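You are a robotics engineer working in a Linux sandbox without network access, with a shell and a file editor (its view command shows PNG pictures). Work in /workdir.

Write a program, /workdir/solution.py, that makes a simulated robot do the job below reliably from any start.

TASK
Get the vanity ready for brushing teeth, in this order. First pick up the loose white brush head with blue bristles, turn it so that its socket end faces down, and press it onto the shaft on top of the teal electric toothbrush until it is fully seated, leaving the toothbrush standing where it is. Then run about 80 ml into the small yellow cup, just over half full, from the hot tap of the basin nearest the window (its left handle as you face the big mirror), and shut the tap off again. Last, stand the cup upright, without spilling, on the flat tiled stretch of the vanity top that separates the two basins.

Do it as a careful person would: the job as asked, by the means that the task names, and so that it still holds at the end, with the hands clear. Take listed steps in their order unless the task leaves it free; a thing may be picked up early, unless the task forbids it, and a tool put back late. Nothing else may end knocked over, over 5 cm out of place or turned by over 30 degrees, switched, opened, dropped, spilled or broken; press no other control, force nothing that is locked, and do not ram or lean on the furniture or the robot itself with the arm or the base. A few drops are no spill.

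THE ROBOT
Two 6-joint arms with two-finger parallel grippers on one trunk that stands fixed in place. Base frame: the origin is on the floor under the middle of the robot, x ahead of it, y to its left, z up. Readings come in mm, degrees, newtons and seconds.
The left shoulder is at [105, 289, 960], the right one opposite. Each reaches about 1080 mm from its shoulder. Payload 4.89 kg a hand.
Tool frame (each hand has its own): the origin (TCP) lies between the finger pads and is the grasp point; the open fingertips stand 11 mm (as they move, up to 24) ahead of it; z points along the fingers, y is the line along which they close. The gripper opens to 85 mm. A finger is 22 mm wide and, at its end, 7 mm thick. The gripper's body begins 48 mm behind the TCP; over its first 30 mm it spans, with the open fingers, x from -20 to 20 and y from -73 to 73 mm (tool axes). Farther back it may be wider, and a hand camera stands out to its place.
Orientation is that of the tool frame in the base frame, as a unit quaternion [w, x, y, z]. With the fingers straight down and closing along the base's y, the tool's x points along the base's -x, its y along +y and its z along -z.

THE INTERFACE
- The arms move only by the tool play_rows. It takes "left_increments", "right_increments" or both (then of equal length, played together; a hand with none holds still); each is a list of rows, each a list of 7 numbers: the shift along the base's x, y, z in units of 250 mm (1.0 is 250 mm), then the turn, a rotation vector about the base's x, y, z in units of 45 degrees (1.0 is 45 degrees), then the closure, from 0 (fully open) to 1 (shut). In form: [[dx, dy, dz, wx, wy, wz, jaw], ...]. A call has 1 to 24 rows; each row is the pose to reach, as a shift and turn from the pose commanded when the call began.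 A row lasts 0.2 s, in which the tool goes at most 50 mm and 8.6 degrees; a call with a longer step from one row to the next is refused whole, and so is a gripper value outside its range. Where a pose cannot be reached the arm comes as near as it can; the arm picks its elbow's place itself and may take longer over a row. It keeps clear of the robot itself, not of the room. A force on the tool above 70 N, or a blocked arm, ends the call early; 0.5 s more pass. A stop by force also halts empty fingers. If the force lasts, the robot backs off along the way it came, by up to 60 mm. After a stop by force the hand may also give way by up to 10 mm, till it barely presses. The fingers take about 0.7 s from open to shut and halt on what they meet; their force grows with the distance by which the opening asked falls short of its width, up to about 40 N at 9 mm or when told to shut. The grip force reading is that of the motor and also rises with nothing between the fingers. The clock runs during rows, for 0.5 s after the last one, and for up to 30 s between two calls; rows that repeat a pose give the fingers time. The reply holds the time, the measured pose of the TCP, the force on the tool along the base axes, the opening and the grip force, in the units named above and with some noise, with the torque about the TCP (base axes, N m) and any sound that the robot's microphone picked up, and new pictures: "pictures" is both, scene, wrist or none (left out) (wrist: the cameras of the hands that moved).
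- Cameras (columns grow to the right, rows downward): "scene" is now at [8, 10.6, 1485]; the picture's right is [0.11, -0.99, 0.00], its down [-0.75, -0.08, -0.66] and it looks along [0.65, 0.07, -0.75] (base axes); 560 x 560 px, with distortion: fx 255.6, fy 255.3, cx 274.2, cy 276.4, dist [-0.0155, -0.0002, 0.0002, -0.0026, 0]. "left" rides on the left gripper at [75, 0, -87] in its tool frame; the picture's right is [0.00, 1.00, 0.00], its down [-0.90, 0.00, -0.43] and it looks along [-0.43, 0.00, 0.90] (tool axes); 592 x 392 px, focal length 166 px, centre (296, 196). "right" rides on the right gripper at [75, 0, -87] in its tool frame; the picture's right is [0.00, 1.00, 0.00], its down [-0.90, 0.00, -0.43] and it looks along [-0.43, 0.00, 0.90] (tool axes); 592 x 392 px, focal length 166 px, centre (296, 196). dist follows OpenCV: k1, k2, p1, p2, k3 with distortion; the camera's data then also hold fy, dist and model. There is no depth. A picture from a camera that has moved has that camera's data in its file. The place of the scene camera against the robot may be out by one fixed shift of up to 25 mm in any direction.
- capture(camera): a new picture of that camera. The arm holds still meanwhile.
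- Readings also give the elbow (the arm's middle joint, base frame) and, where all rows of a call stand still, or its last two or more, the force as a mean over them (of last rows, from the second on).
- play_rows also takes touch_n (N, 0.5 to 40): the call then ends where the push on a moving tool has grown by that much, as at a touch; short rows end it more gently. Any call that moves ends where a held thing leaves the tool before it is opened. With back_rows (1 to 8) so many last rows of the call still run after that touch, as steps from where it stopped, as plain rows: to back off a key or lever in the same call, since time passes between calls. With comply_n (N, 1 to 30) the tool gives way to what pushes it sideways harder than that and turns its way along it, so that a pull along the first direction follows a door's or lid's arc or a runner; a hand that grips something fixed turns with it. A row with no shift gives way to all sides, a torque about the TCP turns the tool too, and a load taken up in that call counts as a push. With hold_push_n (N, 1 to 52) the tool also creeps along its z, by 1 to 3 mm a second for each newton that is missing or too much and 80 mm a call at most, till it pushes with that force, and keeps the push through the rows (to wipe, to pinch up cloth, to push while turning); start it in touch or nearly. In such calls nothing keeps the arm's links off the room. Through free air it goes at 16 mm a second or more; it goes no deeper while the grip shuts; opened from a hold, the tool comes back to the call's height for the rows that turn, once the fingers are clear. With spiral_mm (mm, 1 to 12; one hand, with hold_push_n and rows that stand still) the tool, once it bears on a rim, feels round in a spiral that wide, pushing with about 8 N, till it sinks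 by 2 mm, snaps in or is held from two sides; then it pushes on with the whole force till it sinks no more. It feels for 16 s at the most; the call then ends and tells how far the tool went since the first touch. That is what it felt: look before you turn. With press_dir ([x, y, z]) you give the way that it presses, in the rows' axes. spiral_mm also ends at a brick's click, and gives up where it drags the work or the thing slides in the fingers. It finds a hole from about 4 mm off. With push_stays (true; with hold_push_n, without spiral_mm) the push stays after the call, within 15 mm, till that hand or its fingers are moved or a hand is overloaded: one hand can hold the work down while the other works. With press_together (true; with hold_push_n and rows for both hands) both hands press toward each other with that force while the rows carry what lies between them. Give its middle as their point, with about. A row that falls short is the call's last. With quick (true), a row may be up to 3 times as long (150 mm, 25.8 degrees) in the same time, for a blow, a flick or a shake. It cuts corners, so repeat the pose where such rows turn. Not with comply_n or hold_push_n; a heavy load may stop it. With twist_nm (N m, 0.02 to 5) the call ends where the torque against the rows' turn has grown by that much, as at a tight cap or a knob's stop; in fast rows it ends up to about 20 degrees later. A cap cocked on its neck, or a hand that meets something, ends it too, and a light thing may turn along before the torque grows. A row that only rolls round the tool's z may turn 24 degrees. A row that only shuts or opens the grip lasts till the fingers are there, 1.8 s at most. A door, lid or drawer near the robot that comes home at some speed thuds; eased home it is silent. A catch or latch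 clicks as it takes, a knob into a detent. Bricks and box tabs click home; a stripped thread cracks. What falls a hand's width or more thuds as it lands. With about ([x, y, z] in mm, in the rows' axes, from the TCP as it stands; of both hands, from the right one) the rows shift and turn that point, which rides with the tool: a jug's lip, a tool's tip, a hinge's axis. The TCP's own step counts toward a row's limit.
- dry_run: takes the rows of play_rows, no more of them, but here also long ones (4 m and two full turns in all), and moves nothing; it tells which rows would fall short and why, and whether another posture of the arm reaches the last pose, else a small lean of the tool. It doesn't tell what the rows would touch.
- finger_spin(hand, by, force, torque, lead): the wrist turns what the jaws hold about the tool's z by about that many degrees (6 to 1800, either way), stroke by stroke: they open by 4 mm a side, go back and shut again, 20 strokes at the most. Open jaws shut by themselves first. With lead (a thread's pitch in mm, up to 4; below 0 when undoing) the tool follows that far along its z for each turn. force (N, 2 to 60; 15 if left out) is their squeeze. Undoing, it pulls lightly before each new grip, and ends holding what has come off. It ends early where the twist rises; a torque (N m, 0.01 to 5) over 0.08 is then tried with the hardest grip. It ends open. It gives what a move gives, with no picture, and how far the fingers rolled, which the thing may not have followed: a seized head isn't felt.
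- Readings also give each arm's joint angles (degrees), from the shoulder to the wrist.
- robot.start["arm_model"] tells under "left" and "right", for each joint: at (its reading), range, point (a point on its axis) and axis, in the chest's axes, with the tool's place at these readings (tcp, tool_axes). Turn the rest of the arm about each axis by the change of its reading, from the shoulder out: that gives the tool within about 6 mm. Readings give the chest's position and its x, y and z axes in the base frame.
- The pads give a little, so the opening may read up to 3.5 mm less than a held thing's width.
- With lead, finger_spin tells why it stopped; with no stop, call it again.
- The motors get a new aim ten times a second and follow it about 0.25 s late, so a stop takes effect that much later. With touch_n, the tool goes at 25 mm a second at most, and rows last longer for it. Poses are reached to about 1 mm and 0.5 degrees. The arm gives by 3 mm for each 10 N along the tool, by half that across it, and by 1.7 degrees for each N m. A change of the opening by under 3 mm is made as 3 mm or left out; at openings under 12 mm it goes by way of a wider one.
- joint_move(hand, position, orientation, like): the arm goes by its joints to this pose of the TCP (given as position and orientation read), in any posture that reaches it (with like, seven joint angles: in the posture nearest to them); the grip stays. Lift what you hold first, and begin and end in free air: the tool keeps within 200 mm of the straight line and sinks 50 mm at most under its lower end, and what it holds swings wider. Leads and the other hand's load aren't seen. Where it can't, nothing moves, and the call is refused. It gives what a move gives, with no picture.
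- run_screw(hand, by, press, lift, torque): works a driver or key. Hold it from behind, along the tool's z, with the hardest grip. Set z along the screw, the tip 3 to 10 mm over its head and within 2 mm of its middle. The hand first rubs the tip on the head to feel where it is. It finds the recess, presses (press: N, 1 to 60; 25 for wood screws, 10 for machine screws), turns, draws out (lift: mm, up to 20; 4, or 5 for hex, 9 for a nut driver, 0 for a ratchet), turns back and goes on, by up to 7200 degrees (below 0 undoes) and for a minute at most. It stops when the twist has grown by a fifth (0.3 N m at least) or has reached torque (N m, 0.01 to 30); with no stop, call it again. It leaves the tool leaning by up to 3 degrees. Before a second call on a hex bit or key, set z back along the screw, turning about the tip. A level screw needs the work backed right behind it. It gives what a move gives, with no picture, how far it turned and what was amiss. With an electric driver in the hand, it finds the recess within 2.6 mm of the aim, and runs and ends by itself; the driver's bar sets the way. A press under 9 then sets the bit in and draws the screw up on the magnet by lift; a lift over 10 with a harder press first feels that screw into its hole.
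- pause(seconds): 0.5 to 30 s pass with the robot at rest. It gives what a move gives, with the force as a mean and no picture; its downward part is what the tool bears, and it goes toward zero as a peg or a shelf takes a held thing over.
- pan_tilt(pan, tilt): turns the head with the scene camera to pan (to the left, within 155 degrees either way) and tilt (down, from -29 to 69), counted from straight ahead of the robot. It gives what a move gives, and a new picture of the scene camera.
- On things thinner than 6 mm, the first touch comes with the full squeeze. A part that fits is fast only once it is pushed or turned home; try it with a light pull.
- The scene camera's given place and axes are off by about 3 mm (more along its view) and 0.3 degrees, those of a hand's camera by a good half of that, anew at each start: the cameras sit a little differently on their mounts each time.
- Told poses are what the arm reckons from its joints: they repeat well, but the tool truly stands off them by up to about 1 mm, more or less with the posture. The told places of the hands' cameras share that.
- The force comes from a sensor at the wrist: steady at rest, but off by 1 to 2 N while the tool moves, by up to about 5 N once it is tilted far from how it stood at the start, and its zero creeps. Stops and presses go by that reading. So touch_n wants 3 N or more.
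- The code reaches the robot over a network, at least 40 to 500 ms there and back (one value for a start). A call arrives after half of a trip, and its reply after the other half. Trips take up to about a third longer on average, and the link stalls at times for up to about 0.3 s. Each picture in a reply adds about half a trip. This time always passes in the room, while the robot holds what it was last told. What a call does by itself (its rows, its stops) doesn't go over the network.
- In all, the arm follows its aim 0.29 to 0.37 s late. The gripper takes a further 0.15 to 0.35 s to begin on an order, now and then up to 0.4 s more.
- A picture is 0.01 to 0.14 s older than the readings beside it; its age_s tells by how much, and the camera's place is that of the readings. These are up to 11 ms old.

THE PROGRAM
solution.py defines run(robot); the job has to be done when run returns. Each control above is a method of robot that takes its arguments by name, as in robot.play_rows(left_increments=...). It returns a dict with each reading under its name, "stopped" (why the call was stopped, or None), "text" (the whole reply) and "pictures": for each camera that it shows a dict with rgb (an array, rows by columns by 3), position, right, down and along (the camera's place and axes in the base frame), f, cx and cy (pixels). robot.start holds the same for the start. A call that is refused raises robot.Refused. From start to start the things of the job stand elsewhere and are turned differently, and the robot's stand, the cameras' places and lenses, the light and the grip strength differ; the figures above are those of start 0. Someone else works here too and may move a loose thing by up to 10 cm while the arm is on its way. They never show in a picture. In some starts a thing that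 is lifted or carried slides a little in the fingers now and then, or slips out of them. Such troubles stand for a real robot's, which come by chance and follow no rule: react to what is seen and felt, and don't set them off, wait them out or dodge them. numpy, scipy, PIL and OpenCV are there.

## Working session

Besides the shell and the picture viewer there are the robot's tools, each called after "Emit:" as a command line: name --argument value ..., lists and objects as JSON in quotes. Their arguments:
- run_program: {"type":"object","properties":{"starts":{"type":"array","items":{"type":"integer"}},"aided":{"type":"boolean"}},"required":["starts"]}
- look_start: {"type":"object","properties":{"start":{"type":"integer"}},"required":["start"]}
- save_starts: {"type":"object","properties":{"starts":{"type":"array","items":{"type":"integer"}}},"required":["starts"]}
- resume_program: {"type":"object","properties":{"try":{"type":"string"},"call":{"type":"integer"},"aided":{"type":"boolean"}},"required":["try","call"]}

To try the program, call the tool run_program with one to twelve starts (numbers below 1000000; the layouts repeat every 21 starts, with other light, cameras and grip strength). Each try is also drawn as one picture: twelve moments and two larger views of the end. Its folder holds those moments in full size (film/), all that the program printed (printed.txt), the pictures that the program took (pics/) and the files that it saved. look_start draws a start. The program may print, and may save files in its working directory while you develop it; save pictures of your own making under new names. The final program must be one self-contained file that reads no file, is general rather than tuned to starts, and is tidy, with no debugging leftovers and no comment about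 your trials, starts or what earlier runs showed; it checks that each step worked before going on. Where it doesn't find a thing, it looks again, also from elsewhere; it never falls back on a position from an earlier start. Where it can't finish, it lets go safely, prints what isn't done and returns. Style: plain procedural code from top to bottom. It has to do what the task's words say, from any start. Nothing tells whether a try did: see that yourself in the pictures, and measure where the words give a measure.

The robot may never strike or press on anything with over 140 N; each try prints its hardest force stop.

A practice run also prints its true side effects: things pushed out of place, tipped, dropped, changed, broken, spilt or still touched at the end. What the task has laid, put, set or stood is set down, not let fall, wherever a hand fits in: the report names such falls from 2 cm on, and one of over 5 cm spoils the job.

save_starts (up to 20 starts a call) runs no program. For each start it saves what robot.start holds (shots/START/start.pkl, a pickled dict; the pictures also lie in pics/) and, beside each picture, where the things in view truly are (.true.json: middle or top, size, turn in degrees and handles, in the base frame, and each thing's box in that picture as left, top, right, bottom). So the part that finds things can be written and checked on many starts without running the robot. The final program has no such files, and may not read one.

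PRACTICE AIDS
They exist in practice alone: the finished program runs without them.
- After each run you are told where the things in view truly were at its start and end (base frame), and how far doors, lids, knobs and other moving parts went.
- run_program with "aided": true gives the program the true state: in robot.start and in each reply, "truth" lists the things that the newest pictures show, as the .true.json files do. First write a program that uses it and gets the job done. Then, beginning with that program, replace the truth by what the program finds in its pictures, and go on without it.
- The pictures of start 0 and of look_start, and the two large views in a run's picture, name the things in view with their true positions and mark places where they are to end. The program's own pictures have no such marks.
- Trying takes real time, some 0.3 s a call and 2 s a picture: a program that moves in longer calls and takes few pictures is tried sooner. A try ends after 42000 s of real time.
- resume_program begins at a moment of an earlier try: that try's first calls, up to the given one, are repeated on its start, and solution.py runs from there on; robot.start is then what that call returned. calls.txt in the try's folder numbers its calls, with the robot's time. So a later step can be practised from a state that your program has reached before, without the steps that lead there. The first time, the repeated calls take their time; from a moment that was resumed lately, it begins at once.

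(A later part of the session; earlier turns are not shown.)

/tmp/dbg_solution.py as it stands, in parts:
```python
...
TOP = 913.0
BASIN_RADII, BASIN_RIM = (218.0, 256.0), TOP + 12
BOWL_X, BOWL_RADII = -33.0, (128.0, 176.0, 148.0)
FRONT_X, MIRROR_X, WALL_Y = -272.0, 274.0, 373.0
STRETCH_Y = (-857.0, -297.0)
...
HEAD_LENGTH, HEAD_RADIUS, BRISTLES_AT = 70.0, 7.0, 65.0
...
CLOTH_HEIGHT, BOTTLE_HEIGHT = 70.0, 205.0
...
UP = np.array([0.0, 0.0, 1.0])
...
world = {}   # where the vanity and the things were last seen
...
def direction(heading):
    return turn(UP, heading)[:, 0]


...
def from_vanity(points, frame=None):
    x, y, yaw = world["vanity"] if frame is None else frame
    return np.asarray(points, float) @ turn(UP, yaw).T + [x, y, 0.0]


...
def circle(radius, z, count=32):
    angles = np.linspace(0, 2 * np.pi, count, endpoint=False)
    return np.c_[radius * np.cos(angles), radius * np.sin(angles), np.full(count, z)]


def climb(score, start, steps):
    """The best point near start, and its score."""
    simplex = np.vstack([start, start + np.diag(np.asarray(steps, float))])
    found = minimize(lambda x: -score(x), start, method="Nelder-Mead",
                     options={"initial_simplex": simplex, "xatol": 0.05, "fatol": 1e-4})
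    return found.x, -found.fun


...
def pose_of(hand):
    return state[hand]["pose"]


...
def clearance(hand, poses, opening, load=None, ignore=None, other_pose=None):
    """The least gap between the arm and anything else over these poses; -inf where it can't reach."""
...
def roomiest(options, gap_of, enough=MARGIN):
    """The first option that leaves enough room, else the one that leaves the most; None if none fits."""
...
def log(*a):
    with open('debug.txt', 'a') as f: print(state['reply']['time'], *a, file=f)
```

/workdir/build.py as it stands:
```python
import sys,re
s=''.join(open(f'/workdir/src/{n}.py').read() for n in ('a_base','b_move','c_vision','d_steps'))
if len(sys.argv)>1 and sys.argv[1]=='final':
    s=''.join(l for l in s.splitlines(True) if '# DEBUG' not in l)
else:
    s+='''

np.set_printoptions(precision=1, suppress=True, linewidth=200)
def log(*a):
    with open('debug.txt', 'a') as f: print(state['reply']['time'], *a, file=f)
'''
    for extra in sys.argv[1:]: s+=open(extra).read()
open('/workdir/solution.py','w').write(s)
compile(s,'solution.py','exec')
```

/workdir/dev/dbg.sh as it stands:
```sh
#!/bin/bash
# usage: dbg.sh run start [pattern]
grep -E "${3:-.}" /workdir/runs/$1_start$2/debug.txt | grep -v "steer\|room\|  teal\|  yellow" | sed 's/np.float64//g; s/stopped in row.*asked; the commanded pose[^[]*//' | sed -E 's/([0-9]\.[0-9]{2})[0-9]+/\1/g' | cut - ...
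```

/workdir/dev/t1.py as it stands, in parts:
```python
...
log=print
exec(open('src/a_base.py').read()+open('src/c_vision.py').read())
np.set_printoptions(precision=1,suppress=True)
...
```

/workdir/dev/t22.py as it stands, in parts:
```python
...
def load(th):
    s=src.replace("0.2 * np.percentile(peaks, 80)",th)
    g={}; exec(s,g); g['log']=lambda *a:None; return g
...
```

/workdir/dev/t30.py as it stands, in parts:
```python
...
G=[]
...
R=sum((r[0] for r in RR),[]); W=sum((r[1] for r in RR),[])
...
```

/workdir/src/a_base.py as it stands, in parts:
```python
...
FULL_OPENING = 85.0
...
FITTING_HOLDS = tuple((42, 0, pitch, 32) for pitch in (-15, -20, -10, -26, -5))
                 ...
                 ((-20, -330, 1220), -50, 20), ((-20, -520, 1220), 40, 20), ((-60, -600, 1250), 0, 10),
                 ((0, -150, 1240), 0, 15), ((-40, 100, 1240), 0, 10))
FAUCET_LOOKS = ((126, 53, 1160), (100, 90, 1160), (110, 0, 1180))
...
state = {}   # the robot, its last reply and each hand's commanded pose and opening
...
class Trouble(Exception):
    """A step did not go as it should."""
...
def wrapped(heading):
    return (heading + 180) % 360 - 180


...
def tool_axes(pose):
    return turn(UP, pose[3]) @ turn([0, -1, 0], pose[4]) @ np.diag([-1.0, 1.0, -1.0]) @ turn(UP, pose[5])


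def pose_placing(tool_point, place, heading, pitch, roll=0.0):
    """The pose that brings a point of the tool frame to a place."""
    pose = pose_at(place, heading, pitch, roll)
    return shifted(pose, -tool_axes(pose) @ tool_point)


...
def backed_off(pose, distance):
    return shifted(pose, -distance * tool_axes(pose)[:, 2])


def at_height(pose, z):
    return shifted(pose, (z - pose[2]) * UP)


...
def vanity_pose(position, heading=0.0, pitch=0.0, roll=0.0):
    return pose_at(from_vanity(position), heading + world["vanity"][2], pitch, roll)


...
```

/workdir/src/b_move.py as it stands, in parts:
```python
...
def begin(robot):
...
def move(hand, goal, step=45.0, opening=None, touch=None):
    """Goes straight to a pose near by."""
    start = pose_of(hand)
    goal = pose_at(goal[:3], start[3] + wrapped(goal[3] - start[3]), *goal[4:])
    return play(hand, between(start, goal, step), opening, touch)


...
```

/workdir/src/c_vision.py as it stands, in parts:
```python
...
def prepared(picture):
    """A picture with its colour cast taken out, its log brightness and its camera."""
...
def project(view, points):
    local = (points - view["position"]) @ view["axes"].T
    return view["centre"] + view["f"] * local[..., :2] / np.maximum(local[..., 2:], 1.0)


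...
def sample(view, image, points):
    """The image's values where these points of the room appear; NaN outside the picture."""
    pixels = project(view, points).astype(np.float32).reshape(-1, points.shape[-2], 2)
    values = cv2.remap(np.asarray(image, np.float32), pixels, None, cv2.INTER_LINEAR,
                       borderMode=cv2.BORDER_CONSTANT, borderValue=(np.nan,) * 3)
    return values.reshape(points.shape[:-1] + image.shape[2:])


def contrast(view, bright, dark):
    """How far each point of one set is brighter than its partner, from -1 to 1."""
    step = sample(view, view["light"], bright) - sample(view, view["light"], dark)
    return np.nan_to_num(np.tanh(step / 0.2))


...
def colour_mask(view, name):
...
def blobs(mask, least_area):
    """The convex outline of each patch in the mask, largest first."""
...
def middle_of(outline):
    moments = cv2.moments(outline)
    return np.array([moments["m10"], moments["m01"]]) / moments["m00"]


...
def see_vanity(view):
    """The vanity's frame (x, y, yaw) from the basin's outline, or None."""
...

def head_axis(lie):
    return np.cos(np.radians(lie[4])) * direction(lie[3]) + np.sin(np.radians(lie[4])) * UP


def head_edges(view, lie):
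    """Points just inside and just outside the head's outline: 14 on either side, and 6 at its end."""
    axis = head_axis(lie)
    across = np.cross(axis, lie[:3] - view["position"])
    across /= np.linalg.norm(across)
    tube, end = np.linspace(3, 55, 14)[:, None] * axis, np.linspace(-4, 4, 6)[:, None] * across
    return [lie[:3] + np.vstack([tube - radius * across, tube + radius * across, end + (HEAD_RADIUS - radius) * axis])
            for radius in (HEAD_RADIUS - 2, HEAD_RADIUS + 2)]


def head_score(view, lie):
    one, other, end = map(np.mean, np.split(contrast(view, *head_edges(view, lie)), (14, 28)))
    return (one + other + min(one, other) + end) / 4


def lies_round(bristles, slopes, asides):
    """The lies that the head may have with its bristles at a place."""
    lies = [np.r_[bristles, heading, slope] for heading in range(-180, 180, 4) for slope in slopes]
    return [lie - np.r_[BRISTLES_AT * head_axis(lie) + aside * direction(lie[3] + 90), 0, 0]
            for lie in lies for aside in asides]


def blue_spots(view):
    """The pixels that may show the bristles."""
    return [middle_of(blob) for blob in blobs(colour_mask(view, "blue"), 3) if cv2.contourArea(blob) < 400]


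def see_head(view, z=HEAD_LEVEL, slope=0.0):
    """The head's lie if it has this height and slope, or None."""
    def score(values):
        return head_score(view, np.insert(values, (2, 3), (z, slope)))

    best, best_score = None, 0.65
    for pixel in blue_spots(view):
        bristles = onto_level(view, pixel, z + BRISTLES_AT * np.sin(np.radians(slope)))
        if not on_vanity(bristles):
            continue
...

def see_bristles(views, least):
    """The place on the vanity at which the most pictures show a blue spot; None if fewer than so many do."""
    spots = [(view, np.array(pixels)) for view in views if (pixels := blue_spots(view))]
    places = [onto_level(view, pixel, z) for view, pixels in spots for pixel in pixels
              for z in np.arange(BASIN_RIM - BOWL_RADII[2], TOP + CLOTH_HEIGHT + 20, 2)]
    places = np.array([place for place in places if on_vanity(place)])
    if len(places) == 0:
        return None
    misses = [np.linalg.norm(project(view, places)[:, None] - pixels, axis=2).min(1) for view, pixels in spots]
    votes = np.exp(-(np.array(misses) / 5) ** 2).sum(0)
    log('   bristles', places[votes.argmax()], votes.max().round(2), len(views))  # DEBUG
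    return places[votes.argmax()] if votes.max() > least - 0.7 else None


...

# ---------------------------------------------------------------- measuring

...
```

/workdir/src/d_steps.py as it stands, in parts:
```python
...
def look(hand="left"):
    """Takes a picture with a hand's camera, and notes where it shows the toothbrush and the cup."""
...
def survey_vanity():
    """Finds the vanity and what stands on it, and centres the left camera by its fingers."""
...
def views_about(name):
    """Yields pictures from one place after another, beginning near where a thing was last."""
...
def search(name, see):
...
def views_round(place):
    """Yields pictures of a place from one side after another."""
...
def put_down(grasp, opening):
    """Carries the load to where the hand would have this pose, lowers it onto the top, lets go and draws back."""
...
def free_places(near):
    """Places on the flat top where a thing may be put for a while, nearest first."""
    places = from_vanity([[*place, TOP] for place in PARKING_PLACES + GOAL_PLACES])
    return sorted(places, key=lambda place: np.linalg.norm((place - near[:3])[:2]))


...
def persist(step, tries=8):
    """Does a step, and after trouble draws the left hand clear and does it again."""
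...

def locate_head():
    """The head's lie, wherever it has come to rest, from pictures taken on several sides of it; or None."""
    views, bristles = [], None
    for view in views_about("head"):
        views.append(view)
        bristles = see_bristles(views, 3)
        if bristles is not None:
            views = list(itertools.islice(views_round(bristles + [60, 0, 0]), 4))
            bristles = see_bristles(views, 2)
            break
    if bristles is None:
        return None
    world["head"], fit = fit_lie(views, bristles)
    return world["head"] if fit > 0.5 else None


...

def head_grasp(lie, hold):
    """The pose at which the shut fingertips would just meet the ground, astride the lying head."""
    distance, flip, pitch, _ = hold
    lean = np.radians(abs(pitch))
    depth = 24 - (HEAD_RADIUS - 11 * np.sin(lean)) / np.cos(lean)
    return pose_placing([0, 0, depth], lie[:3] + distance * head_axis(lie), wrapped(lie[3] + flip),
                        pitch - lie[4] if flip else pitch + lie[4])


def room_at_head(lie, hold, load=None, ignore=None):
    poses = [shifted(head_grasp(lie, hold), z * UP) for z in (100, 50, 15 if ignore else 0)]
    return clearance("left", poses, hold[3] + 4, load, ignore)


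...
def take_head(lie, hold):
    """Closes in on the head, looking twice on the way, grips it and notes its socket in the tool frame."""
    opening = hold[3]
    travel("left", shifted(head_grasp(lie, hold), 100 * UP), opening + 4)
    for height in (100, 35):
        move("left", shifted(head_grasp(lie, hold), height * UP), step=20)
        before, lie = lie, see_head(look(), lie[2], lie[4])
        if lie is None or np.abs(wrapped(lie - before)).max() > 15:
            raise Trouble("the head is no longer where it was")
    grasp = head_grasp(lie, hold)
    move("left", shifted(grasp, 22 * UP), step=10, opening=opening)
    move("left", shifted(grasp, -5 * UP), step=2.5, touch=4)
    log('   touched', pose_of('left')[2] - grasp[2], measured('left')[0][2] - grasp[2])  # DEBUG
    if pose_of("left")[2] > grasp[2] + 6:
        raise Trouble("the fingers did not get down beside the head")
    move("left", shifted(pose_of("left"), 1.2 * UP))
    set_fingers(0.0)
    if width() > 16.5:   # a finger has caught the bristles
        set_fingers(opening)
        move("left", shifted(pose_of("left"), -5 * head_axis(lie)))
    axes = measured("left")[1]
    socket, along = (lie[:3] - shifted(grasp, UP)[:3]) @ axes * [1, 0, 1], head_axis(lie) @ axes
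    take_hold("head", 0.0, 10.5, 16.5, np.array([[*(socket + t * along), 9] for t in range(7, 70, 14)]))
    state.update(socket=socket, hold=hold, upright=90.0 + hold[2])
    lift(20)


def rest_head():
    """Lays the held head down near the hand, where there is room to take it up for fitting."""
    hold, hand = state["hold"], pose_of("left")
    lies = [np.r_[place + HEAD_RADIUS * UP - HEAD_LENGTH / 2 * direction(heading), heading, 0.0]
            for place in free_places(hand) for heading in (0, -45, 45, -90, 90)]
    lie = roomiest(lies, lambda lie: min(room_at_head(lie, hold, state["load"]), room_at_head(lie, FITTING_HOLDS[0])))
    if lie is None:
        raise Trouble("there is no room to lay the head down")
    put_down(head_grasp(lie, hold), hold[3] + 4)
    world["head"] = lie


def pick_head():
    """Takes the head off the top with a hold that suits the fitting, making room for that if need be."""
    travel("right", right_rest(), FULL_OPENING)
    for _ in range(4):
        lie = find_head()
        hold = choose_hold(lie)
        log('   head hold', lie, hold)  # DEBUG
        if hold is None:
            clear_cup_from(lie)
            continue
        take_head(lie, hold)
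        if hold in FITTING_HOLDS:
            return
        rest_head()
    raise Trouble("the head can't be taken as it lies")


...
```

View /tmp/c.png

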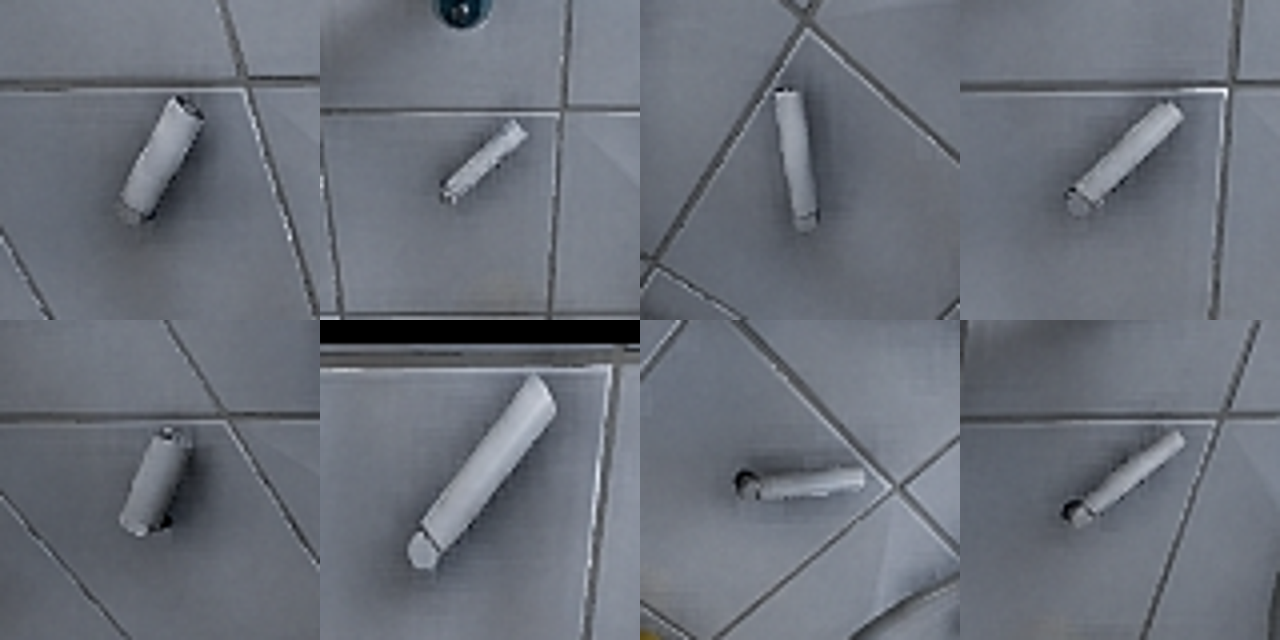

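```bash
cd /workdir && cp -r src /tmp/src_038 && python - <<'EOF'
p='src/c_vision.py'
s=open(p).read()
old=s[s.index('def head_axis(lie):'):s.index('# ---------------------------------------------------------------- measuring')]
new='''def head_axis(lie):
    heading, slope = np.radians(lie[..., 3]), np.radians(lie[..., 4])
    return np.stack([np.cos(slope) * np.cos(heading), np.cos(slope) * np.sin(heading), np.sin(slope)], axis=-1)


def on_head(lie, distance):
    return lie[..., :3] + distance * head_axis(lie)


def lies_through(places, distance, slopes=(0,), asides=(0,)):
    """The lies at which a point of the head, so far from its socket end, is at one of some places."""
    turns = np.array(list(itertools.product(range(-180, 180, 4), slopes, asides)), float)
    lies = np.c_[np.outer(turns[:, 2], UP), turns[:, :2]]
    lies[:, :3] = np.cross(head_axis(lies), lies[:, :3]) - distance * head_axis(lies)
    return np.vstack([lies + [*place, 0, 0] for place in places])


def head_edges(view, lie):
    """Points just inside and just outside the head's outline: 14 on either side, and 6 at its end."""
    socket, axis = lie[..., None, :3], head_axis(lie)[..., None, :]
    across = np.cross(axis, socket - view["position"])
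    across /= np.linalg.norm(across, axis=-1, keepdims=True)
    tube, end = socket + np.linspace(3, 55, 14)[:, None] * axis, socket + np.linspace(-4, 4, 6)[:, None] * across
    return [np.concatenate([tube - radius * across, tube + radius * across, end + (HEAD_RADIUS - radius) * axis], -2)
            for radius in (HEAD_RADIUS - 2, HEAD_RADIUS + 2)]


def head_score(views, lie):
    steps = np.array([contrast(view, *head_edges(view, lie)) for view in views])
    one, other, end = (part.mean(-1) for part in np.split(steps, (14, 28), axis=-1))
    return (one + other + np.minimum(one, other) + end).mean(0) / 4


def fit_head_lie(views, lies, free):
    """The best of some lies, bettered further in the values named as free, and how well it fits."""
    start, ways = lies[head_score(views, lies).argmax()], np.eye(5)[list(free)]
    change, fit = climb(lambda change: head_score(views, start + change @ ways), np.zeros(len(ways)), [2] * len(ways))
    return start + change @ ways, fit


def blue_spots(view):
    """The pixels that may show the bristles."""
    return [middle_of(blob) for blob in blobs(colour_mask(view, "blue"), 3) if cv2.contourArea(blob) < 400]


def see_head(view):
    """The head's lie if it lies flat on the top and shows its bristles, or None."""
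    best, best_fit = None, 0.65
    for bristles in filter(on_vanity, (onto_level(view, pixel, HEAD_LEVEL) for pixel in blue_spots(view))):
        lie, fit = fit_head_lie([view], lies_through([bristles], BRISTLES_AT, asides=range(-9, 10, 3)), (0, 1, 3))
        along, aside = (bristles - lie[:3]) @ np.c_[head_axis(lie), direction(lie[3] + 90)]
        tube = sample(view, view["light"], head_edges(view, lie)[0])
        white = np.median(tube) - np.median(view["light"][:int(view["centre"][1])])
        log('head', lie.round(1), round(fit, 2), round(along), round(aside), round(white, 2))  # DEBUG
        if fit > best_fit and white > -0.15 and abs(along - BRISTLES_AT) < 8 and abs(aside) < 14:
            best, best_fit = lie, fit
    return best


def see_head_again(view, lie):
    """The head's lie set right by a level shift and a turn, or None if it isn't about there."""
    changes = np.mgrid[-30:31:2, -30:31:2, 0:1, -8:9:4, 0:1].reshape(5, -1).T
    seen, fit = fit_head_lie([view], lie + changes, (0, 1, 3))
    log('head again', seen, round(fit, 2))  # DEBUG
    return seen if fit > 0.65 and np.abs(seen - lie).max() < 15 else None


def see_bristles(views):
    """The place on the vanity at which most of some pictures show a blue spot; None if fewer than three do."""
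    spots = [(view, np.array(pixels)) for view in views if (pixels := blue_spots(view))]
    places = [onto_level(view, pixel, z) for view, pixels in spots for pixel in pixels
              for z in np.arange(BASIN_RIM - BOWL_RADII[2], TOP + CLOTH_HEIGHT + 20, 2)]
    places = np.array([place for place in places if on_vanity(place)])
    if len(places) == 0:
        return None
    misses = [np.linalg.norm(project(view, places)[:, None] - pixels, axis=2).min(1) for view, pixels in spots]
    votes = np.exp(-(np.array(misses) / 5) ** 2).sum(0)
    log('   bristles', places[votes.argmax()], votes.max().round(2), len(views))  # DEBUG
    return places[votes.argmax()] if votes.max() > 2.3 else None


def infer_bristles(views):
    """Where the bristles are if they don't show blue: at the dark spot that ends a white tube on the flat top."""
    def brighter(places, inner, outer):
        rings = [places[:, None] + circle(radius, 0, 8) for radius in (inner, outer)]
        return np.mean([contrast(view, *rings).mean(1) for view in views], axis=0)

    places = from_vanity(np.mgrid[FRONT_X:MIRROR_X:4, STRETCH_Y[0]:0:4, HEAD_LEVEL:HEAD_LEVEL + 1].reshape(3, -1).T)
    lies = lies_through(places[brighter(places, 2, 13).argsort()[-200:]], 29)
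    tube, _ = fit_head_lie(views, lies, (0, 1, 3))
    ends = np.array([on_head(tube, distance) for distance in (BRISTLES_AT, 58 - BRISTLES_AT)])
    log('   tube', tube, _, ends, 100 * brighter(ends - 3 * UP, 5, 18))  # DEBUG
    return ends[brighter(ends - 3 * UP, 5, 18).argmin()]


def fit_lie(views, bristles):
    """The head's lie, on the flat top or not, that best fits some pictures, and how well."""
    lies = lies_through([bristles + z * UP for z in (0, 7)], BRISTLES_AT, range(-48, 49, 8), (-9, -3, 3, 9))
    lie, fit = fit_head_lie(views, lies, range(5))
    log('   lie', lie, round(fit, 2), (bristles - lie[:3]) @ head_axis(lie))  # DEBUG
    if abs(on_head(lie, HEAD_LENGTH / 2)[2] - HEAD_LEVEL) < 6 and abs(lie[4]) < 10:
        lie[[2, 4]] = HEAD_LEVEL, 0.0
    return lie, fit


'''
s=s.replace(old,new)
open(p,'w').write(s)
EOF
python build.py && cp solution.py /tmp/dbg_solution.py && cat dev/t30.py && cat > dev/t31.py <<'EOF'
import sys,json,glob,time,numpy as np
from PIL import Image
sys.path.insert(0,'/tmp'); import dbg_solution as S
S.log=lambda *a: print(*a)
def view(f):
    j=json.load(open(f[:-4]+'.json')); j['rgb']=np.array(Image.open(f).convert('RGB')); return S.prepared(j)
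d='runs/038_start200/pics/'
S.world['vanity']=S.see_vanity(view(d+'006_left.png'))
ids='085 087 089 092 094 097 099 101'.split()
vs=[view(d+i+'_left.png') for i in ids]
for sub in (vs,vs[:4],vs[4:],vs[:2],vs[2:4]):
    t=time.time(); b=S.infer_bristles(sub); print(b, time.time()-t); S.fit_lie(sub,b); print(time.time()-t)
EOF
python dev/t31.py
```

```text
import sys,re,glob,json,os,pickle
import numpy as np, cv2
from PIL import Image
from multiprocessing import Pool
cv2.setNumThreads(1)
G=[]
for f in ('/workdir/runs/034_start212/solution.py','/workdir/solution.py'):
    g={}; exec(open(f).read(),g); G.append(g)
def view(p):
    j=json.load(open(p[:-4]+'.json')); j['rgb']=np.array(Image.open(p).convert('RGB')); return G[0]['prepared'](j)
C=np.array([[0,1,0],[-0.9,0,-0.43],[-0.43,0,0.9]]); C=C/np.linalg.norm(C,axis=1,keepdims=True)
def one(d):
    P=sorted(glob.glob(d+'/pics/*_left.png')); R=sorted(glob.glob(d+'/pics/*_right.png'))
    if len(R)<3: return [],[]
    stop=int(os.path.basename(R[2])[:3]); fr=G[0]['see_vanity'](view(P[1])); out=[]; wat=[]
    for g in G: g['world']['vanity']=fr
    for p in P[2:]:
        v=view(p)
        if int(os.path.basename(p)[:3])<stop:
            out.append((p,[g['see_head'](v) for g in G]))
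        elif False and G[0]['blobs'](G[0]['colour_mask'](v,'yellow'),1500):
            Rm=v['axes'].T@C; pos=v['position']-Rm@np.array([75,0,-87.]); r=[]
            for g in G:
                g['measured']=lambda h:(pos,Rm)
                try: r.append(g['water_in_cup'](v) or 0)
                except g['Trouble']: r.append(-1)
            wat.append((p,r))
    return out,wat
D=[p for d in ('024','032','033','034') for p in sorted(glob.glob(f'runs/{d}_start*'))]
with Pool(os.cpu_count()) as pool: RR=pool.map(one,D,1)
R=sum((r[0] for r in RR),[]); W=sum((r[1] for r in RR),[])
print(len(R),sum(r[1][0] is not None for r in R),sum(r[1][1] is not None for r in R))
for p,(a,b) in R:
    if (a is None)!=(b is None) or a is not None and np.abs(a-b[[0,1,3]]).max()>1: print(p[5:],None if a is None else a.round(),None if b is None else b.round())
print(len(W))
for p,(a,b) in W:
    if abs(a-b)>1.5: print(p[5:],round(a,1),round(b,1))
vanity [664.6 515.5  -0.1] 0.6 []
   tube [651.1 106.2 920.  132.1   0. ] 0.6700432300567627 [[607.5 154.4 920. ]
 [655.8 101.  920. ]] [ 15.  -34.3]
[655.8 101.  920. ] 2.651942729949951
   lie [609.1 152.1 919.5 -46.9   5.5] 0.66 68.93755393673374
4.180136442184448
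   tube [646.7 110.5 920.  132.7   0. ] 0.891636848449707 [[602.7 158.3 920. ]
 [651.5 105.4 920. ]] [-37.7 -13. ]
[602.7 158.3 920. ] 1.1772184371948242
   lie [646.2 111.2 922.8 132.6  -3.7] 0.9 64.18612074487821
1.9596583843231201
   tube [607.  157.2 920.  -49.3   0. ] 0.6710293292999268 [[649.4 108.  920. ]
 [602.4 162.5 920. ]] [-23.3 -22.2]
[649.4 108.  920. ] 1.386460542678833
   lie [606.4 157.  917.6 -47.1   8.7] 0.72 64.80093530751105
1.7984592914581299
   tube [648.2 108.6 920.  131.8   0. ] 0.8947170972824097 [[604.9 157.1 920. ]
 [652.9 103.4 920. ]] [-33.1 -14.5]
[604.9 157.1 920. ] 0.7173075675964355
   lie [651.6 107.3 920.  134.    1.5] 0.93 68.14565096381914
1.0921876430511475
   tube [646.7 110.8 920.  132.8   0. ] 0.931206226348877 [[602.6 158.4 920. ]
 [651.5 105.6 920. ]] [-33.3 -13.9]
[602.6 158.4 920. ] 0.696077823638916
   lie [645.9 111.7 924.  133.1   0.3] 0.95 63.72412334068047
1.0616569519042969
```

```bash
cd /workdir && cat > dev/t32.py <<'EOF'
exec(open('dev/t31.py').read().split("for sub in")[0])
ids=[f[-12:-9] for f in sorted(glob.glob(d+'*_left.png')) if int(f[-12:-9])>=85][:8]
lie=np.array([607.2,157.2,918.5,-47.2,5.5])
ax=S.head_axis(lie); side=S.direction(lie[3]+90)
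ims=[]
for i in ids:
    v=view(d+i+'_left.png')
    ac=np.cross(ax,lie[:3]-v['position']); ac/=np.linalg.norm(ac)
    t=np.arange(-20,90,.25); a=np.arange(-22,22,.25)
    P=lie[:3]+t[None,:,None]*ax+a[:,None,None]*ac
    ims.append(np.nan_to_num(S.sample(v,v['rgb'],P)))
    print(i, np.linalg.norm(lie[:3]-v['position']).round(), (S.sample(v,v['rgb'].mean(2),lie[:3]+np.arange(-12,80,4)[:,None]*ax)).astype(int))
    tuft=S.on_head(lie,65)-8*S.UP
    px=S.project(v,tuft).astype(int); r=v['rgb'][px[1]-4:px[1]+5,px[0]-4:px[0]+5].reshape(-1,3); print('   darkest',r[r.sum(1).argsort()[:3]].astype(int).tolist())
M=np.vstack([np.hstack(ims[k:k+2]) for k in range(0,8,2)])
Image.fromarray(np.clip(M*1.3,0,255).astype(np.uint8)).save('/tmp/c.png')
EOF
python dev/t32.py
```

```text
vanity [664.6 515.5  -0.1] 0.6 []
085 440.0 [ 71 119 100  76  89 155 152 153 155 157 151 147 139 138 137 136 134 138 128  89 103  96  84]
   darkest [[1, 5, 12], [2, 7, 15], [22, 24, 30]]
087 435.0 [138 110 104 115 178 187 174 167 173 173 169 162 169 161 159 164 151 147 138 127  84  94 106]
   darkest [[38, 40, 47], [44, 47, 54], [56, 58, 61]]
089 374.0 [134  94  88  85 145 143 146 150 150 148 139 135 126 125 121 121 118 115  81 107  95  85  89]
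   darkest [[32, 36, 42], [33, 36, 41], [43, 46, 53]]
092 334.0 [190  97 105 137 176 182 177 180 172 167 162 162 156 161 157 150 149 148 103 110 112  90  94]
   darkest [[7, 11, 16], [35, 39, 41], [49, 52, 56]]
094 608.0 [ 89 105  80  90  87 112 114 115 116 116 114 114 113 115 111 111 107 113 106 105 125 130 129]
   darkest [[0, 0, 0], [0, 0, 0], [0, 0, 0]]
097 371.0 [ 90 153 106 115 197 191 189 184 182 177 180 173 174 165 164 159 160 163 131 151 143 103  83]
   darkest [[38, 40, 45], [56, 59, 66], [60, 60, 63]]
099 426.0 [113 156 116 163 173 172 171 163 155 150 146 141 136 136 133 133 134 123 106 108 108  57  98]
   darkest [[0, 0, 2], [0, 0, 2], [0, 1, 4]]
101 480.0 [150 114 111 167 166 169 176 170 177 175 171 166 160 157 152 154 155 150  70 124 122  96  91]
   darkest [[0, 0, 4], [0, 0, 5], [3, 7, 14]]
```

View /tmp/c.png

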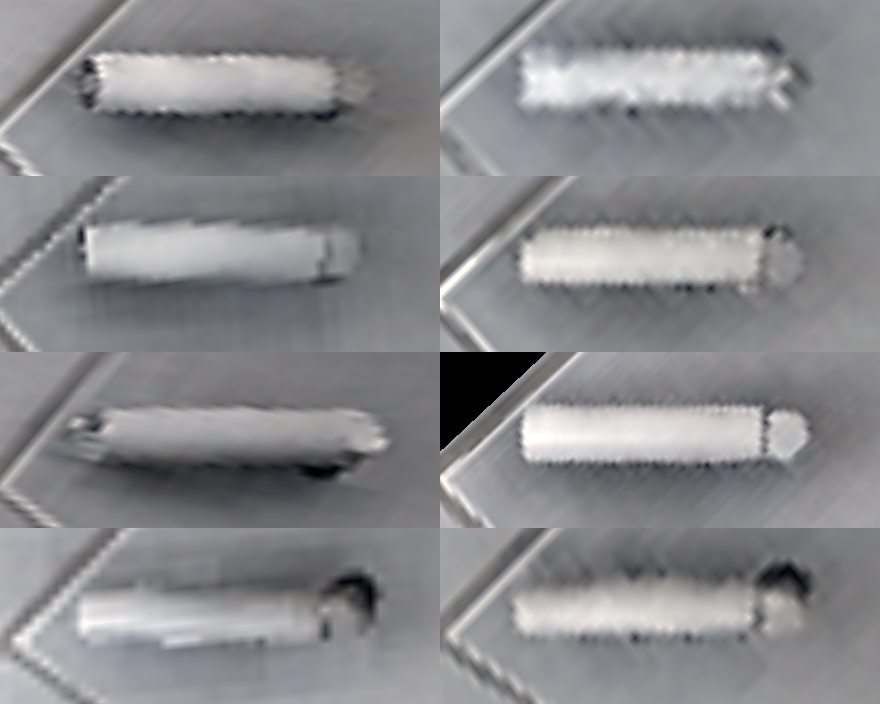

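```bash
cd /workdir && python - <<'EOF'
p='src/c_vision.py'
s=open(p).read()
old=s[s.index('def infer_bristles(views):'):s.index('def fit_lie(views, bristles):')]
new='''def see_tube(views):
    """The lie of the head's white tube on the flat top, whichever way round it is, or None."""
    grid = np.mgrid[FRONT_X:MIRROR_X:4, STRETCH_Y[0]:0:4, HEAD_LEVEL:HEAD_LEVEL + 1]
    places = from_vanity(grid.reshape(3, -1).T)
    rings = [places[:, None] + circle(radius, 0, 8) for radius in (2, 13)]
    brightness = sum(contrast(view, *rings).mean(1) for view in views)
    lie, fit = fit_head_lie(views, lies_through(places[brightness.argsort()[-200:]], 30), (0, 1, 3))
    log('   tube', lie, fit)  # DEBUG
    return lie if fit > 0.5 else None


'''
s=s.replace(old,new)
s=s.replace('''def see_bristles(views):
    """The place on the vanity at which most of some pictures show a blue spot; None if fewer than three do."""''','''def see_bristles(views, least):
    """The place on the vanity at which the most pictures show a blue spot; None if fewer than so many do."""''')
s=s.replace("if votes.max() > 2.3 else None","if votes.max() > least - 0.7 else None")
s=s.replace("lies = lies_through([bristles + z * UP for z in (0, 7)], BRISTLES_AT, range(-48, 49, 8), (-9, -3, 3, 9))",
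 "lies = lies_through([bristles + z * UP for z in (-7, 0, 7)], BRISTLES_AT, range(-48, 49, 8), (-9, -3, 3, 9))")
open(p,'w').write(s)

p='src/d_steps.py'
s=open(p).read()
old=s[s.index('def locate_head():'):s.index('def head_grasp(')]
s=s.replace(old,'')
s=s.replace('''        before, lie = lie, see_head(look(), lie[2], lie[4])
        if lie is None or np.abs(wrapped(lie - before)).max() > 15:
''','''        lie = see_head_again(look(), lie)
        if lie is None:
''')
s=s.replace("pose_placing([0, 0, depth], lie[:3] + distance * head_axis(lie), wrapped(lie[3] + flip),\n                        pitch - lie[4] if flip else pitch + lie[4])",
"pose_placing([0, 0, depth], on_head(lie, distance), wrapped(lie[3] + flip),\n                        pitch - lie[4] if flip else pitch + lie[4])")
old=s[s.index('def rest_head():'):s.index('def pick_head():')]
new='''def laying_pose(lie, hold, lean):
    """The hand's pose that lays the held head down, leaning to one side of it or not at all."""
    grasp = head_grasp(lie, hold)
    if lean:
        return pose_placing([0, 0, 17], on_head(lie, hold[0]) + 6 * UP, grasp[3] - 90, lean, -90)
    return grasp


def rest_head(leans=(0,)):
    """Lays the held head down near the hand, where there is room to take it up for fitting."""
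    def gap_of(option):
        lie, pose = option[0], laying_pose(option[0], hold, option[1])
        poses = [backed_off(pose, back) for back in (0, 45, 90)]
        return min(clearance("left", poses, hold[3] + 4, state["load"]), room_at_head(lie, FITTING_HOLDS[0]))

    hold = state["hold"]
    lies = [np.r_[place + HEAD_RADIUS * UP - HEAD_LENGTH / 2 * direction(heading), heading, 0.0]
            for place in free_places(pose_of("left")) for heading in (0, -45, 45, -90, 90)]
    option = roomiest(itertools.product(lies, leans), gap_of)
    if option is None:
        raise Trouble("there is no room to lay the head down")
    put_down(laying_pose(option[0], hold, option[1]), hold[3] + 4)
    world["head"] = option[0]


def roll_head(lie):
    """Takes the head by the middle of its tube and lays it down aslant, so that it rolls off its bristles."""
    hold = roomiest([(30, flip, 0, 24) for flip in (0, 180)], lambda hold: room_at_head(lie, hold), 4.0)
    if hold is None:
        raise Trouble("there is no room for the hand at the head")
    take_head(lie, hold)
    rest_head((45, -45))


def locate_head():
    """The head's lie, wherever it has come to rest, from pictures taken on several sides of it."""
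    views = []
    for view in views_about("head"):
        views.append(view)
        bristles = see_bristles(views, 3)
        if bristles is not None:
            near = list(itertools.islice(views_round(bristles + [60, 0, 0]), 4))
            bristles = see_bristles(near, 2)
            lie, fit = (None, 0.0) if bristles is None else fit_lie(near, bristles)
            if fit > 0.5:
                world["head"] = lie
                return lie
            break
    tube = see_tube(views)
    if tube is None:
        raise Trouble("the head was not found")
    roll_head(tube)
    raise Trouble("the head did not show its bristles")


def find_head():
    """At first the head lies flat on the top; once it has been moved, it may lie anyhow."""
    if "head" not in world:
        with contextlib.suppress(Trouble):
            return search("head", see_head)
    return locate_head()


'''
s=s.replace(old,new)
open(p,'w').write(s)

p='src/a_base.py'
s=open(p).read()
s=s.replace("((0, -150, 1240), 0, 15), ((-40, 100, 1240), 0, 10))","((0, -150, 1240), 0, 15), ((-110, -30, 1220), 0, 5), ((-40, 100, 1240), 0, 10))")
open(p,'w').write(s)
EOF
python build.py && cp solution.py /tmp/dbg_solution.py && cat > /tmp/chk.py <<'EOF'
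import sys,numpy as np
sys.path.insert(0,'/tmp'); import dbg_solution as S
lie=np.array([600,150,920,-45,0.]); 
for hold in ((30,0,0,24),(30,180,0,24)):
  for lean in (0,1e-6,45,-45):
    p=S.laying_pose(lie,hold,lean); print(p, S.tool_axes(p).T.round(2).tolist())
EOF
python /tmp/chk.py
cat > dev/t33.py <<'EOF'
# old see_head against new see_head and see_head_again on saved pictures
exec(open('dev/t30.py').read().split("def one(d)")[0])
G[1]['log']=lambda *a:None
def one(d):
    P=sorted(glob.glob(d+'/pics/*_left.png')); R=sorted(glob.glob(d+'/pics/*_right.png'))
    if len(R)<3: return []
    stop=int(os.path.basename(R[2])[:3]); fr=G[0]['see_vanity'](view(P[1])); out=[]; prev=None
    for g in G: g['world']['vanity']=fr
    for p in P[2:]:
        v=view(p)
        if int(os.path.basename(p)[:3])<stop:
            a,b=[g['see_head'](v) for g in G]
            c=None if prev is None else G[1]['see_head_again'](v,prev)
            out.append((p,a,b,c,prev)); prev=b
    return out
D=[p for d in ('024','032','033','034') for p in sorted(glob.glob(f'runs/{d}_start*'))]
with Pool(os.cpu_count()) as pool: R=sum(pool.map(one,D,1),[])
print(len(R),[sum(r[k] is not None for r in R) for k in (1,2,3,4)])
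def df(a,b): d=a-b[[0,1,3]]; d[2]=(d[2]+180)%360-180; return np.abs(d).max()
r_=lambda a: None if a is None else a.round(1)
for p,a,b,c,prev in R:
    if (a is None)!=(b is None) or a is not None and df(a,b)>1.5: print('new',p[5:],r_(a),r_(b))
    if prev is not None and ((a is None)!=(c is None) or a is not None and df(a,c)>1.5): print('again',p[5:],r_(a),r_(c),r_(prev))
EOF
python dev/t33.py
```

```text
[621.2 128.8 937.  -45.    0.    0. ] [[-0.71, 0.71, 0.0], [0.71, 0.71, 0.0], [0.0, 0.0, -1.0]]
[ 621.2  128.8  943.  -135.     0.   -90. ] [[-0.71, 0.71, -0.0], [0.71, 0.71, -0.0], [-0.0, -0.0, -1.0]]
[ 629.7  137.3  938.  -135.    45.   -90. ] [[-0.71, 0.71, -0.0], [0.5, 0.5, -0.71], [-0.5, -0.5, -0.71]]
[ 612.7  120.3  938.  -135.   -45.   -90. ] [[-0.71, 0.71, 0.0], [0.5, 0.5, 0.71], [0.5, 0.5, -0.71]]
[621.2 128.8 937.  135.    0.    0. ] [[0.71, -0.71, 0.0], [-0.71, -0.71, 0.0], [0.0, 0.0, -1.0]]
[621.2 128.8 943.   45.    0.  -90. ] [[0.71, -0.71, -0.0], [-0.71, -0.71, -0.0], [0.0, 0.0, -1.0]]
[612.7 120.3 938.   45.   45.  -90. ] [[0.71, -0.71, -0.0], [-0.5, -0.5, -0.71], [0.5, 0.5, -0.71]]
[629.7 137.3 938.   45.  -45.  -90. ] [[0.71, -0.71, 0.0], [-0.5, -0.5, 0.71], [-0.5, -0.5, -0.71]]
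231 [181, 181, 92, 139]
again 024_start13/pics/045_left.png [504.6 214.2   8.1] None [529.6 190.4 920.   -2.3   0. ]
again 024_start7/pics/040_left.png [539.6 199.7   8.6] None [578.5 191.8 920.   -1.9   0. ]
again 024_start7/pics/046_left.png [543.1 199.5   7.5] [543.2 199.3 920.    9.    0. ] [540.9 198.4 920.    9.    0. ]
again 032_start132/pics/020_left.png [583.2 242.7  -3.5] [583.2 242.  920.    0.2   0. ] [582.6 241.1 920.   -0.9   0. ]
again 034_start215/pics/038_left.png [586.9 205.6 -20. ] None [580.8 190.6 920.   -1.3   0. ]
again 034_start215/pics/061_left.png [594.   94.2 -45.3] None [588.4 205.1 920.  -20.6   0. ]
again 034_start215/pics/067_left.png [595.9  91.1 -42.9] [593.6  92.8 920.  -42.8   0. ] [594.6  92.  920.  -41.7   0. ]
again 034_start217/pics/021_left.png [578.9 188.9  -2.5] [579.  188.8 920.   -0.2   0. ] [579.2 189.4 920.   -1.8   0. ]
```

```bash
cd /workdir && cat > /tmp/d2.py <<'EOF'
def run(robot):
    begin(robot)
    move("left", at_height(pose_of("left"), 1250), opening=FULL_OPENING)
    survey_vanity()
    world["head"] = vanity_pose([0, -400, TOP])
    persist(fit_head, 4)
    print(state["seated"])
EOF
python build.py dev/x_hdrop.py /tmp/d2.py
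```

```text
(no output)
```

Emit:
resume_program --try "038_start200" --call 67 --aided true

```text
start 200: the program ran to its end; ended at 261 s after 104 calls; force stops 0; side effects: none; picture: runs/039_start200/film.png
truly, at the start (base frame, mm): electric toothbrush middle [511.0, 123.0, 996.0], turned -160.0 degrees; rinse cup middle [793.0, 149.0, 948.0], turned -76.0 degrees; vanity top top [670.0, -60.0, 913.0], turned 0.0 degrees; grey cleaning cloth middle [479.0, 337.0, 926.0], its own corners [[375.0, 253.0, 867.0], [620.0, 289.0, 933.0], [617.0, 368.0, 895.0], [363.0, 414.0, 874.0]], 36% lying open; orange cleaning cloth middle [577.0, -101.0, 945.0], its own corners [[544.0, -234.0, 916.0], [692.0, -111.0, 916.0], [634.0, -11.0, 916.0], [444.0, -50.0, 916.0]], 57% lying open; worn toothbrush head middle [565.0, 187.0, 920.0], turned 90.0 degrees
truly, at the end (base frame, mm): electric toothbrush middle [511.0, 123.0, 996.0], turned -160.0 degrees; rinse cup middle [793.0, 149.0, 948.0], turned -76.0 degrees; worn toothbrush head middle [511.0, 125.0, 1098.0], turned -160.0 degrees; electric toothbrush start button middle [506.0, 138.0, 1013.0], slid to -0.0 (shut 0.0, open 2.0); grey cleaning cloth middle [477.0, 335.0, 925.0], its own corners [[375.0, 251.0, 866.0], [618.0, 287.0, 933.0], [616.0, 366.0, 894.0], [362.0, 412.0, 872.0]], 36% lying open; orange cleaning cloth middle [577.0, -101.0, 945.0], its own corners [[544.0, -234.0, 916.0], [692.0, -111.0, 916.0], [634.0, -11.0, 916.0], [444.0, -50.0, 916.0]], 57% lying open; dish soap bottle lid middle [762.0, -312.0, 1107.0], turned to -0.0 degrees (shut 0.0, open 150.0)
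truly, parts that move: dish soap bottle lid turns from 0 (shut) to 150 (open) degrees: -0 at the start, -0 to -0 on the way, -0 at the end; window side cold tap turns from 0 (shut) to 80 (open) degrees: 0 at the start, 0 to 0 on the way, 0 at the end; window side hot tap turns from 0 (shut) to 80 (open) degrees: 0 at the start, 0 to 0 on the way, 0 at the end; window side drain stopper slides from 0 (shut) to 8 (open) mm: 0 at the start, 0 to 0 on the way, 0 at the end; window side top vanity drawer slides from 0 (shut) to 350 (open) mm: 0 at the start, 0 to 0 on the way, 0 at the end; electric toothbrush start button slides from 0 (shut) to 2 (open) mm: -0 at the start, -0 to -0 on the way, -0 at the end; window side drain lift rod slides from 0 (shut) to 24 (open) mm: -0 at the start, -0 to -0 on the way, -0 at the end; window side safety outlet test button slides from 0 (shut) to 2 (open) mm: -0 at the start, -0 to -0 on the way, -0 at the end
Trouble: the head did not show its bristles
True
```

```bash
cd /workdir && bash dev/dbg.sh 039 200 'TRUE|lie|tube|head|touched|grip|set down|poke|stop|DROP|sight' | cut -c1-160 | head -40
cat > /tmp/d1.py <<'EOF'
def drops():
    c = world["clutter"]; c = c[c[:, 3] < TOP + 100]
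    yield np.r_[c[:, :2].mean(0), TOP + 40], 30
    yield from_vanity([-40, -80, TOP + 20]), -30
    yield from_vanity([-100, -190, TOP + 35]), 45
EOF
python build.py dev/x_hdrop.py /tmp/d1.py
```

```text
110.5 TRUE {'centre': [631.0, 132.0, 920.0], 'yaw': 43.0, 'tilt': 85, 'foot_top_z': [908.0, 933.0]}
140.7    tube [607.3 156.9 920.  -47.7   0. ] 0.82
148.4 head again [608.6 157.1 920.  -47.7   0. ] 0.99
150.2 head again [608.1 158.1 920.  -47.    0. ] 0.97
155.0 stop left [629.1 135.2 936.7] [-0.2, -0.7, 1.8]
155.0    touched -0.33 -0.29
160.1    grip head 13.7 30.1
172.8 stop left [631.  147.5 938.3] [-0.1, -0.6, 1.1]
172.8    set down 0.38
191.9 TRUE {'centre': [635.0, 112.0, 922.0], 'yaw': -90.0, 'tilt': 90, 'foot_top_z': [910.0, 933.0]}
206.3    lie [600.3 111.5 917.9  -1.4   1.9] 0.99 63.90
206.3    head hold [600.3 111.5 920.   -1.4   0. ] (42, 0, -15, 32)
210.0 head again [600.6 111.1 920.    0.1   0. ] 1.0
211.9 head again [600.7 112.4 920.   -0.7   0. ] 1.0
216.3 stop left [648.2 112.3 938. ] [0.1, -0.6, 1.7]
216.3    touched -1.07 -1.02
222.4    grip head 13.1 30.4
226.7 TRUE {'centre': [635.0, 112.0, 942.0], 'yaw': -90.0, 'tilt': 90, 'foot_top_z': [930.0, 954.0]}
233.0 TRUE {'centre': [446.0, 108.0, 1100.0], 'yaw': -160.0, 'tilt': 0, 'foot_top_z': [1064.0, 1135.0]}
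235.0 TRUE {'centre': [471.0, 82.0, 1049.0], 'yaw': -160.0, 'tilt': 0, 'foot_top_z': [1013.0, 1084.0]}
235.0    head edges [18 18] [(1.23), (1.25)]
235.0    sight 1.04 ((1.06), (0.95), (-0.78))
236.2 TRUE {'centre': [471.0, 83.0, 1050.0], 'yaw': -160.0, 'tilt': 0, 'foot_top_z': [1014.0, 1085.0]}
236.2    head edges [18 18] [(0.18), (1.19)]
236.2    sight 1.04 ((0.77), (-0.49), (-0.57))
237.4 TRUE {'centre': [470.0, 84.0, 1051.0], 'yaw': -160.0, 'tilt': 0, 'foot_top_z': [1015.0, 1086.0]}
237.4    head edges [18 18] [(-0.58), (0.54)]
237.4    sight 1.04 ((-0.12), (0.48), (0.08))
240.8 TRUE {'centre': [513.0, 127.0, 1123.0], 'yaw': -160.0, 'tilt': 0, 'foot_top_z': [1087.0, 1158.0]}
245.8 stop left [ 497.5  137.  1123.5] [-2.3, -0.8, 0.8]
245.8    poke [0. 0. 0.] [ 0.1  0.3 -3.9] 0.1 [-2.3, -0.8, 0.8]
258.1 TRUE {'centre': [511.0, 125.0, 1098.0], 'yaw': -160.0, 'tilt': 0, 'foot_top_z': [1063.0, 1134.0]}
```

Emit:
resume_program --try "033_start203" --call 1 --aided true

```text
start 203: the program ran to its end; ended at 147 s after 95 calls; force stops 0; side effects: orange cloth was pushed out of place; picture: runs/040_start203/film.png
truly, at the start (base frame, mm): electric toothbrush middle [700.0, 195.0, 996.0], turned -11.0 degrees; rinse cup middle [757.0, 83.0, 948.0], turned -162.0 degrees; vanity top top [670.0, -60.0, 913.0], turned 0.0 degrees; grey cleaning cloth middle [479.0, 337.0, 926.0], its own corners [[375.0, 253.0, 867.0], [620.0, 289.0, 933.0], [617.0, 368.0, 895.0], [363.0, 414.0, 874.0]], 36% lying open; orange cleaning cloth middle [577.0, -101.0, 945.0], its own corners [[544.0, -234.0, 916.0], [692.0, -111.0, 916.0], [634.0, -11.0, 916.0], [444.0, -50.0, 916.0]], 57% lying open; worn toothbrush head middle [565.0, 187.0, 920.0],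 turned 90.0 degrees
truly, at the end (base frame, mm): electric toothbrush middle [700.0, 195.0, 996.0], turned -11.0 degrees; rinse cup middle [757.0, 83.0, 948.0], turned -162.0 degrees; vanity top top [670.0, -60.0, 913.0], turned 0.0 degrees; window side safety outlet test button middle [650.0, 891.0, 1129.0], slid to -0.0 (shut 0.0, open 2.0); window side safety outlet reset button middle [650.0, 891.0, 1113.0], slid to -0.0 (shut 0.0, open 2.0); window side medicine cabinet door middle [658.0, 887.0, 1616.0], turned to 0.0 degrees (shut 0.0, open 100.0); window side hot tap middle [838.0, 642.0, 959.0], turned to 0.0 degrees (shut 0.0, open 80.0)
truly, parts that move: window side cold tap turns from 0 (shut) to 80 (open) degrees: 0 at the start, 0 to 0 on the way, 0 at the end; window side hot tap turns from 0 (shut) to 80 (open) degrees: 0 at the start, 0 to 0 on the way, 0 at the end; electric toothbrush start button slides from 0 (shut) to 2 (open) mm: -0 at the start, -0 to -0 on the way, -0 at the end; window side drain stopper slides from 0 (shut) to 8 (open) mm: 0 at the start, 0 to 0 on the way, 0 at the end; window side top vanity drawer slides from 0 (shut) to 350 (open) mm: 0 at the start, 0 to 0 on the way, 0 at the end; dish soap bottle lid turns from 0 (shut) to 150 (open) degrees: -0 at the start, -0 to -0 on the way, -0 at the end; window side drain lift rod slides from 0 (shut) to 24 (open) mm: -0 at the start, -0 to -0 on the way, -0 at the end; window side safety outlet test button slides from 0 (shut) to 2 (open) mm: -0 at the start, -0 to -0 on the way, -0 at the end
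in hand after 21 (42, 0, -15, 32)
dropped [ 571. -116.  953.] 30 1017.0
Trouble: the head was not found
Trouble: the head was not found
Trouble: the head was not found
[620.3 439.2 933. ] FAILED the trouble lasts
```

```bash
cd /workdir && bash dev/dbg.sh 040 203 'TRUE|lie|tube|head|bristles|touched|grip|set down|poke|stop|DROP|sight|way' | cut -c1-160 | head -30
```

```text
7.3 TRUE {'centre': [565.0, 187.0, 920.0], 'yaw': 90.0, 'tilt': 90, 'foot_top_z': [912.0, 928.0]}
17.4 head [525.4 189.3 920.   -0.3   0. ] 0.89 63 -10 0.3
17.4    head hold [525.4 189.3 920.   -0.3   0. ] (42, 0, -15, 32)
20.6 head again [525.8 190.2 920.   -1.    0. ] 0.97
22.5 head again [526.9 190.8 920.   -1.9   0. ] 0.99
27.6 stop left [573.5 188.9 939.1] [0.6, -0.1, 1.9]
27.6    touched 0.15 0.07
33.0    grip head 14.0 38.4
34.6    way 62 17 394 [20.  5.] 1032.0
43.2 DROPPED [ 571.1 -115.6  953. ] 30 [ 581.6 -109.6 1017.    30.   -15.     0. ]
52.5 TRUE {'centre': [573.0, -107.0, 925.0], 'yaw': 117.0, 'tilt': 88, 'foot_top_z': [915.0, 936.0]}
55.1    bristles [ 609.9 -116.2  787. ] 1.0 2
57.8    bristles [ 609.9 -116.2  787. ] 1.0 3
59.5    bristles [ 609.9 -116.2  787. ] 1.0 4
61.5    bristles [ 595.2 -101.8  923. ] 1.98 5
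64.2    bristles [ 595.2 -101.8  923. ] 1.98 6
66.9    bristles [ 595.2 -101.8  923. ] 1.98 7
68.9    bristles [ 595.2 -101.8  923. ] 1.98 8
71.1    bristles [ 595.2 -101.8  923. ] 1.98 9
71.1    tube [ 702.4 -112.   920.   -78.9    0. ] 0.47
88.7    bristles [ 611.4 -116.8  777. ] 1.0 2
91.5    bristles [ 611.4 -116.8  777. ] 1.0 3
93.2    bristles [ 611.4 -116.8  777. ] 1.0 4
95.2    bristles [ 595.2 -100.9  925. ] 1.96 5
97.7    bristles [ 595.2 -100.9  925. ] 1.96 6
100.4    bristles [ 595.2 -100.9  925. ] 1.96 7
102.4    bristles [ 595.2 -100.9  925. ] 1.96 8
104.5    bristles [ 595.2 -100.9  925. ] 1.96 9
104.5    tube [ 702.4 -111.5  920.   -79.2    0. ] 0.48
122.3    bristles [ 608.8 -115.3  799. ] 1.0 2
```

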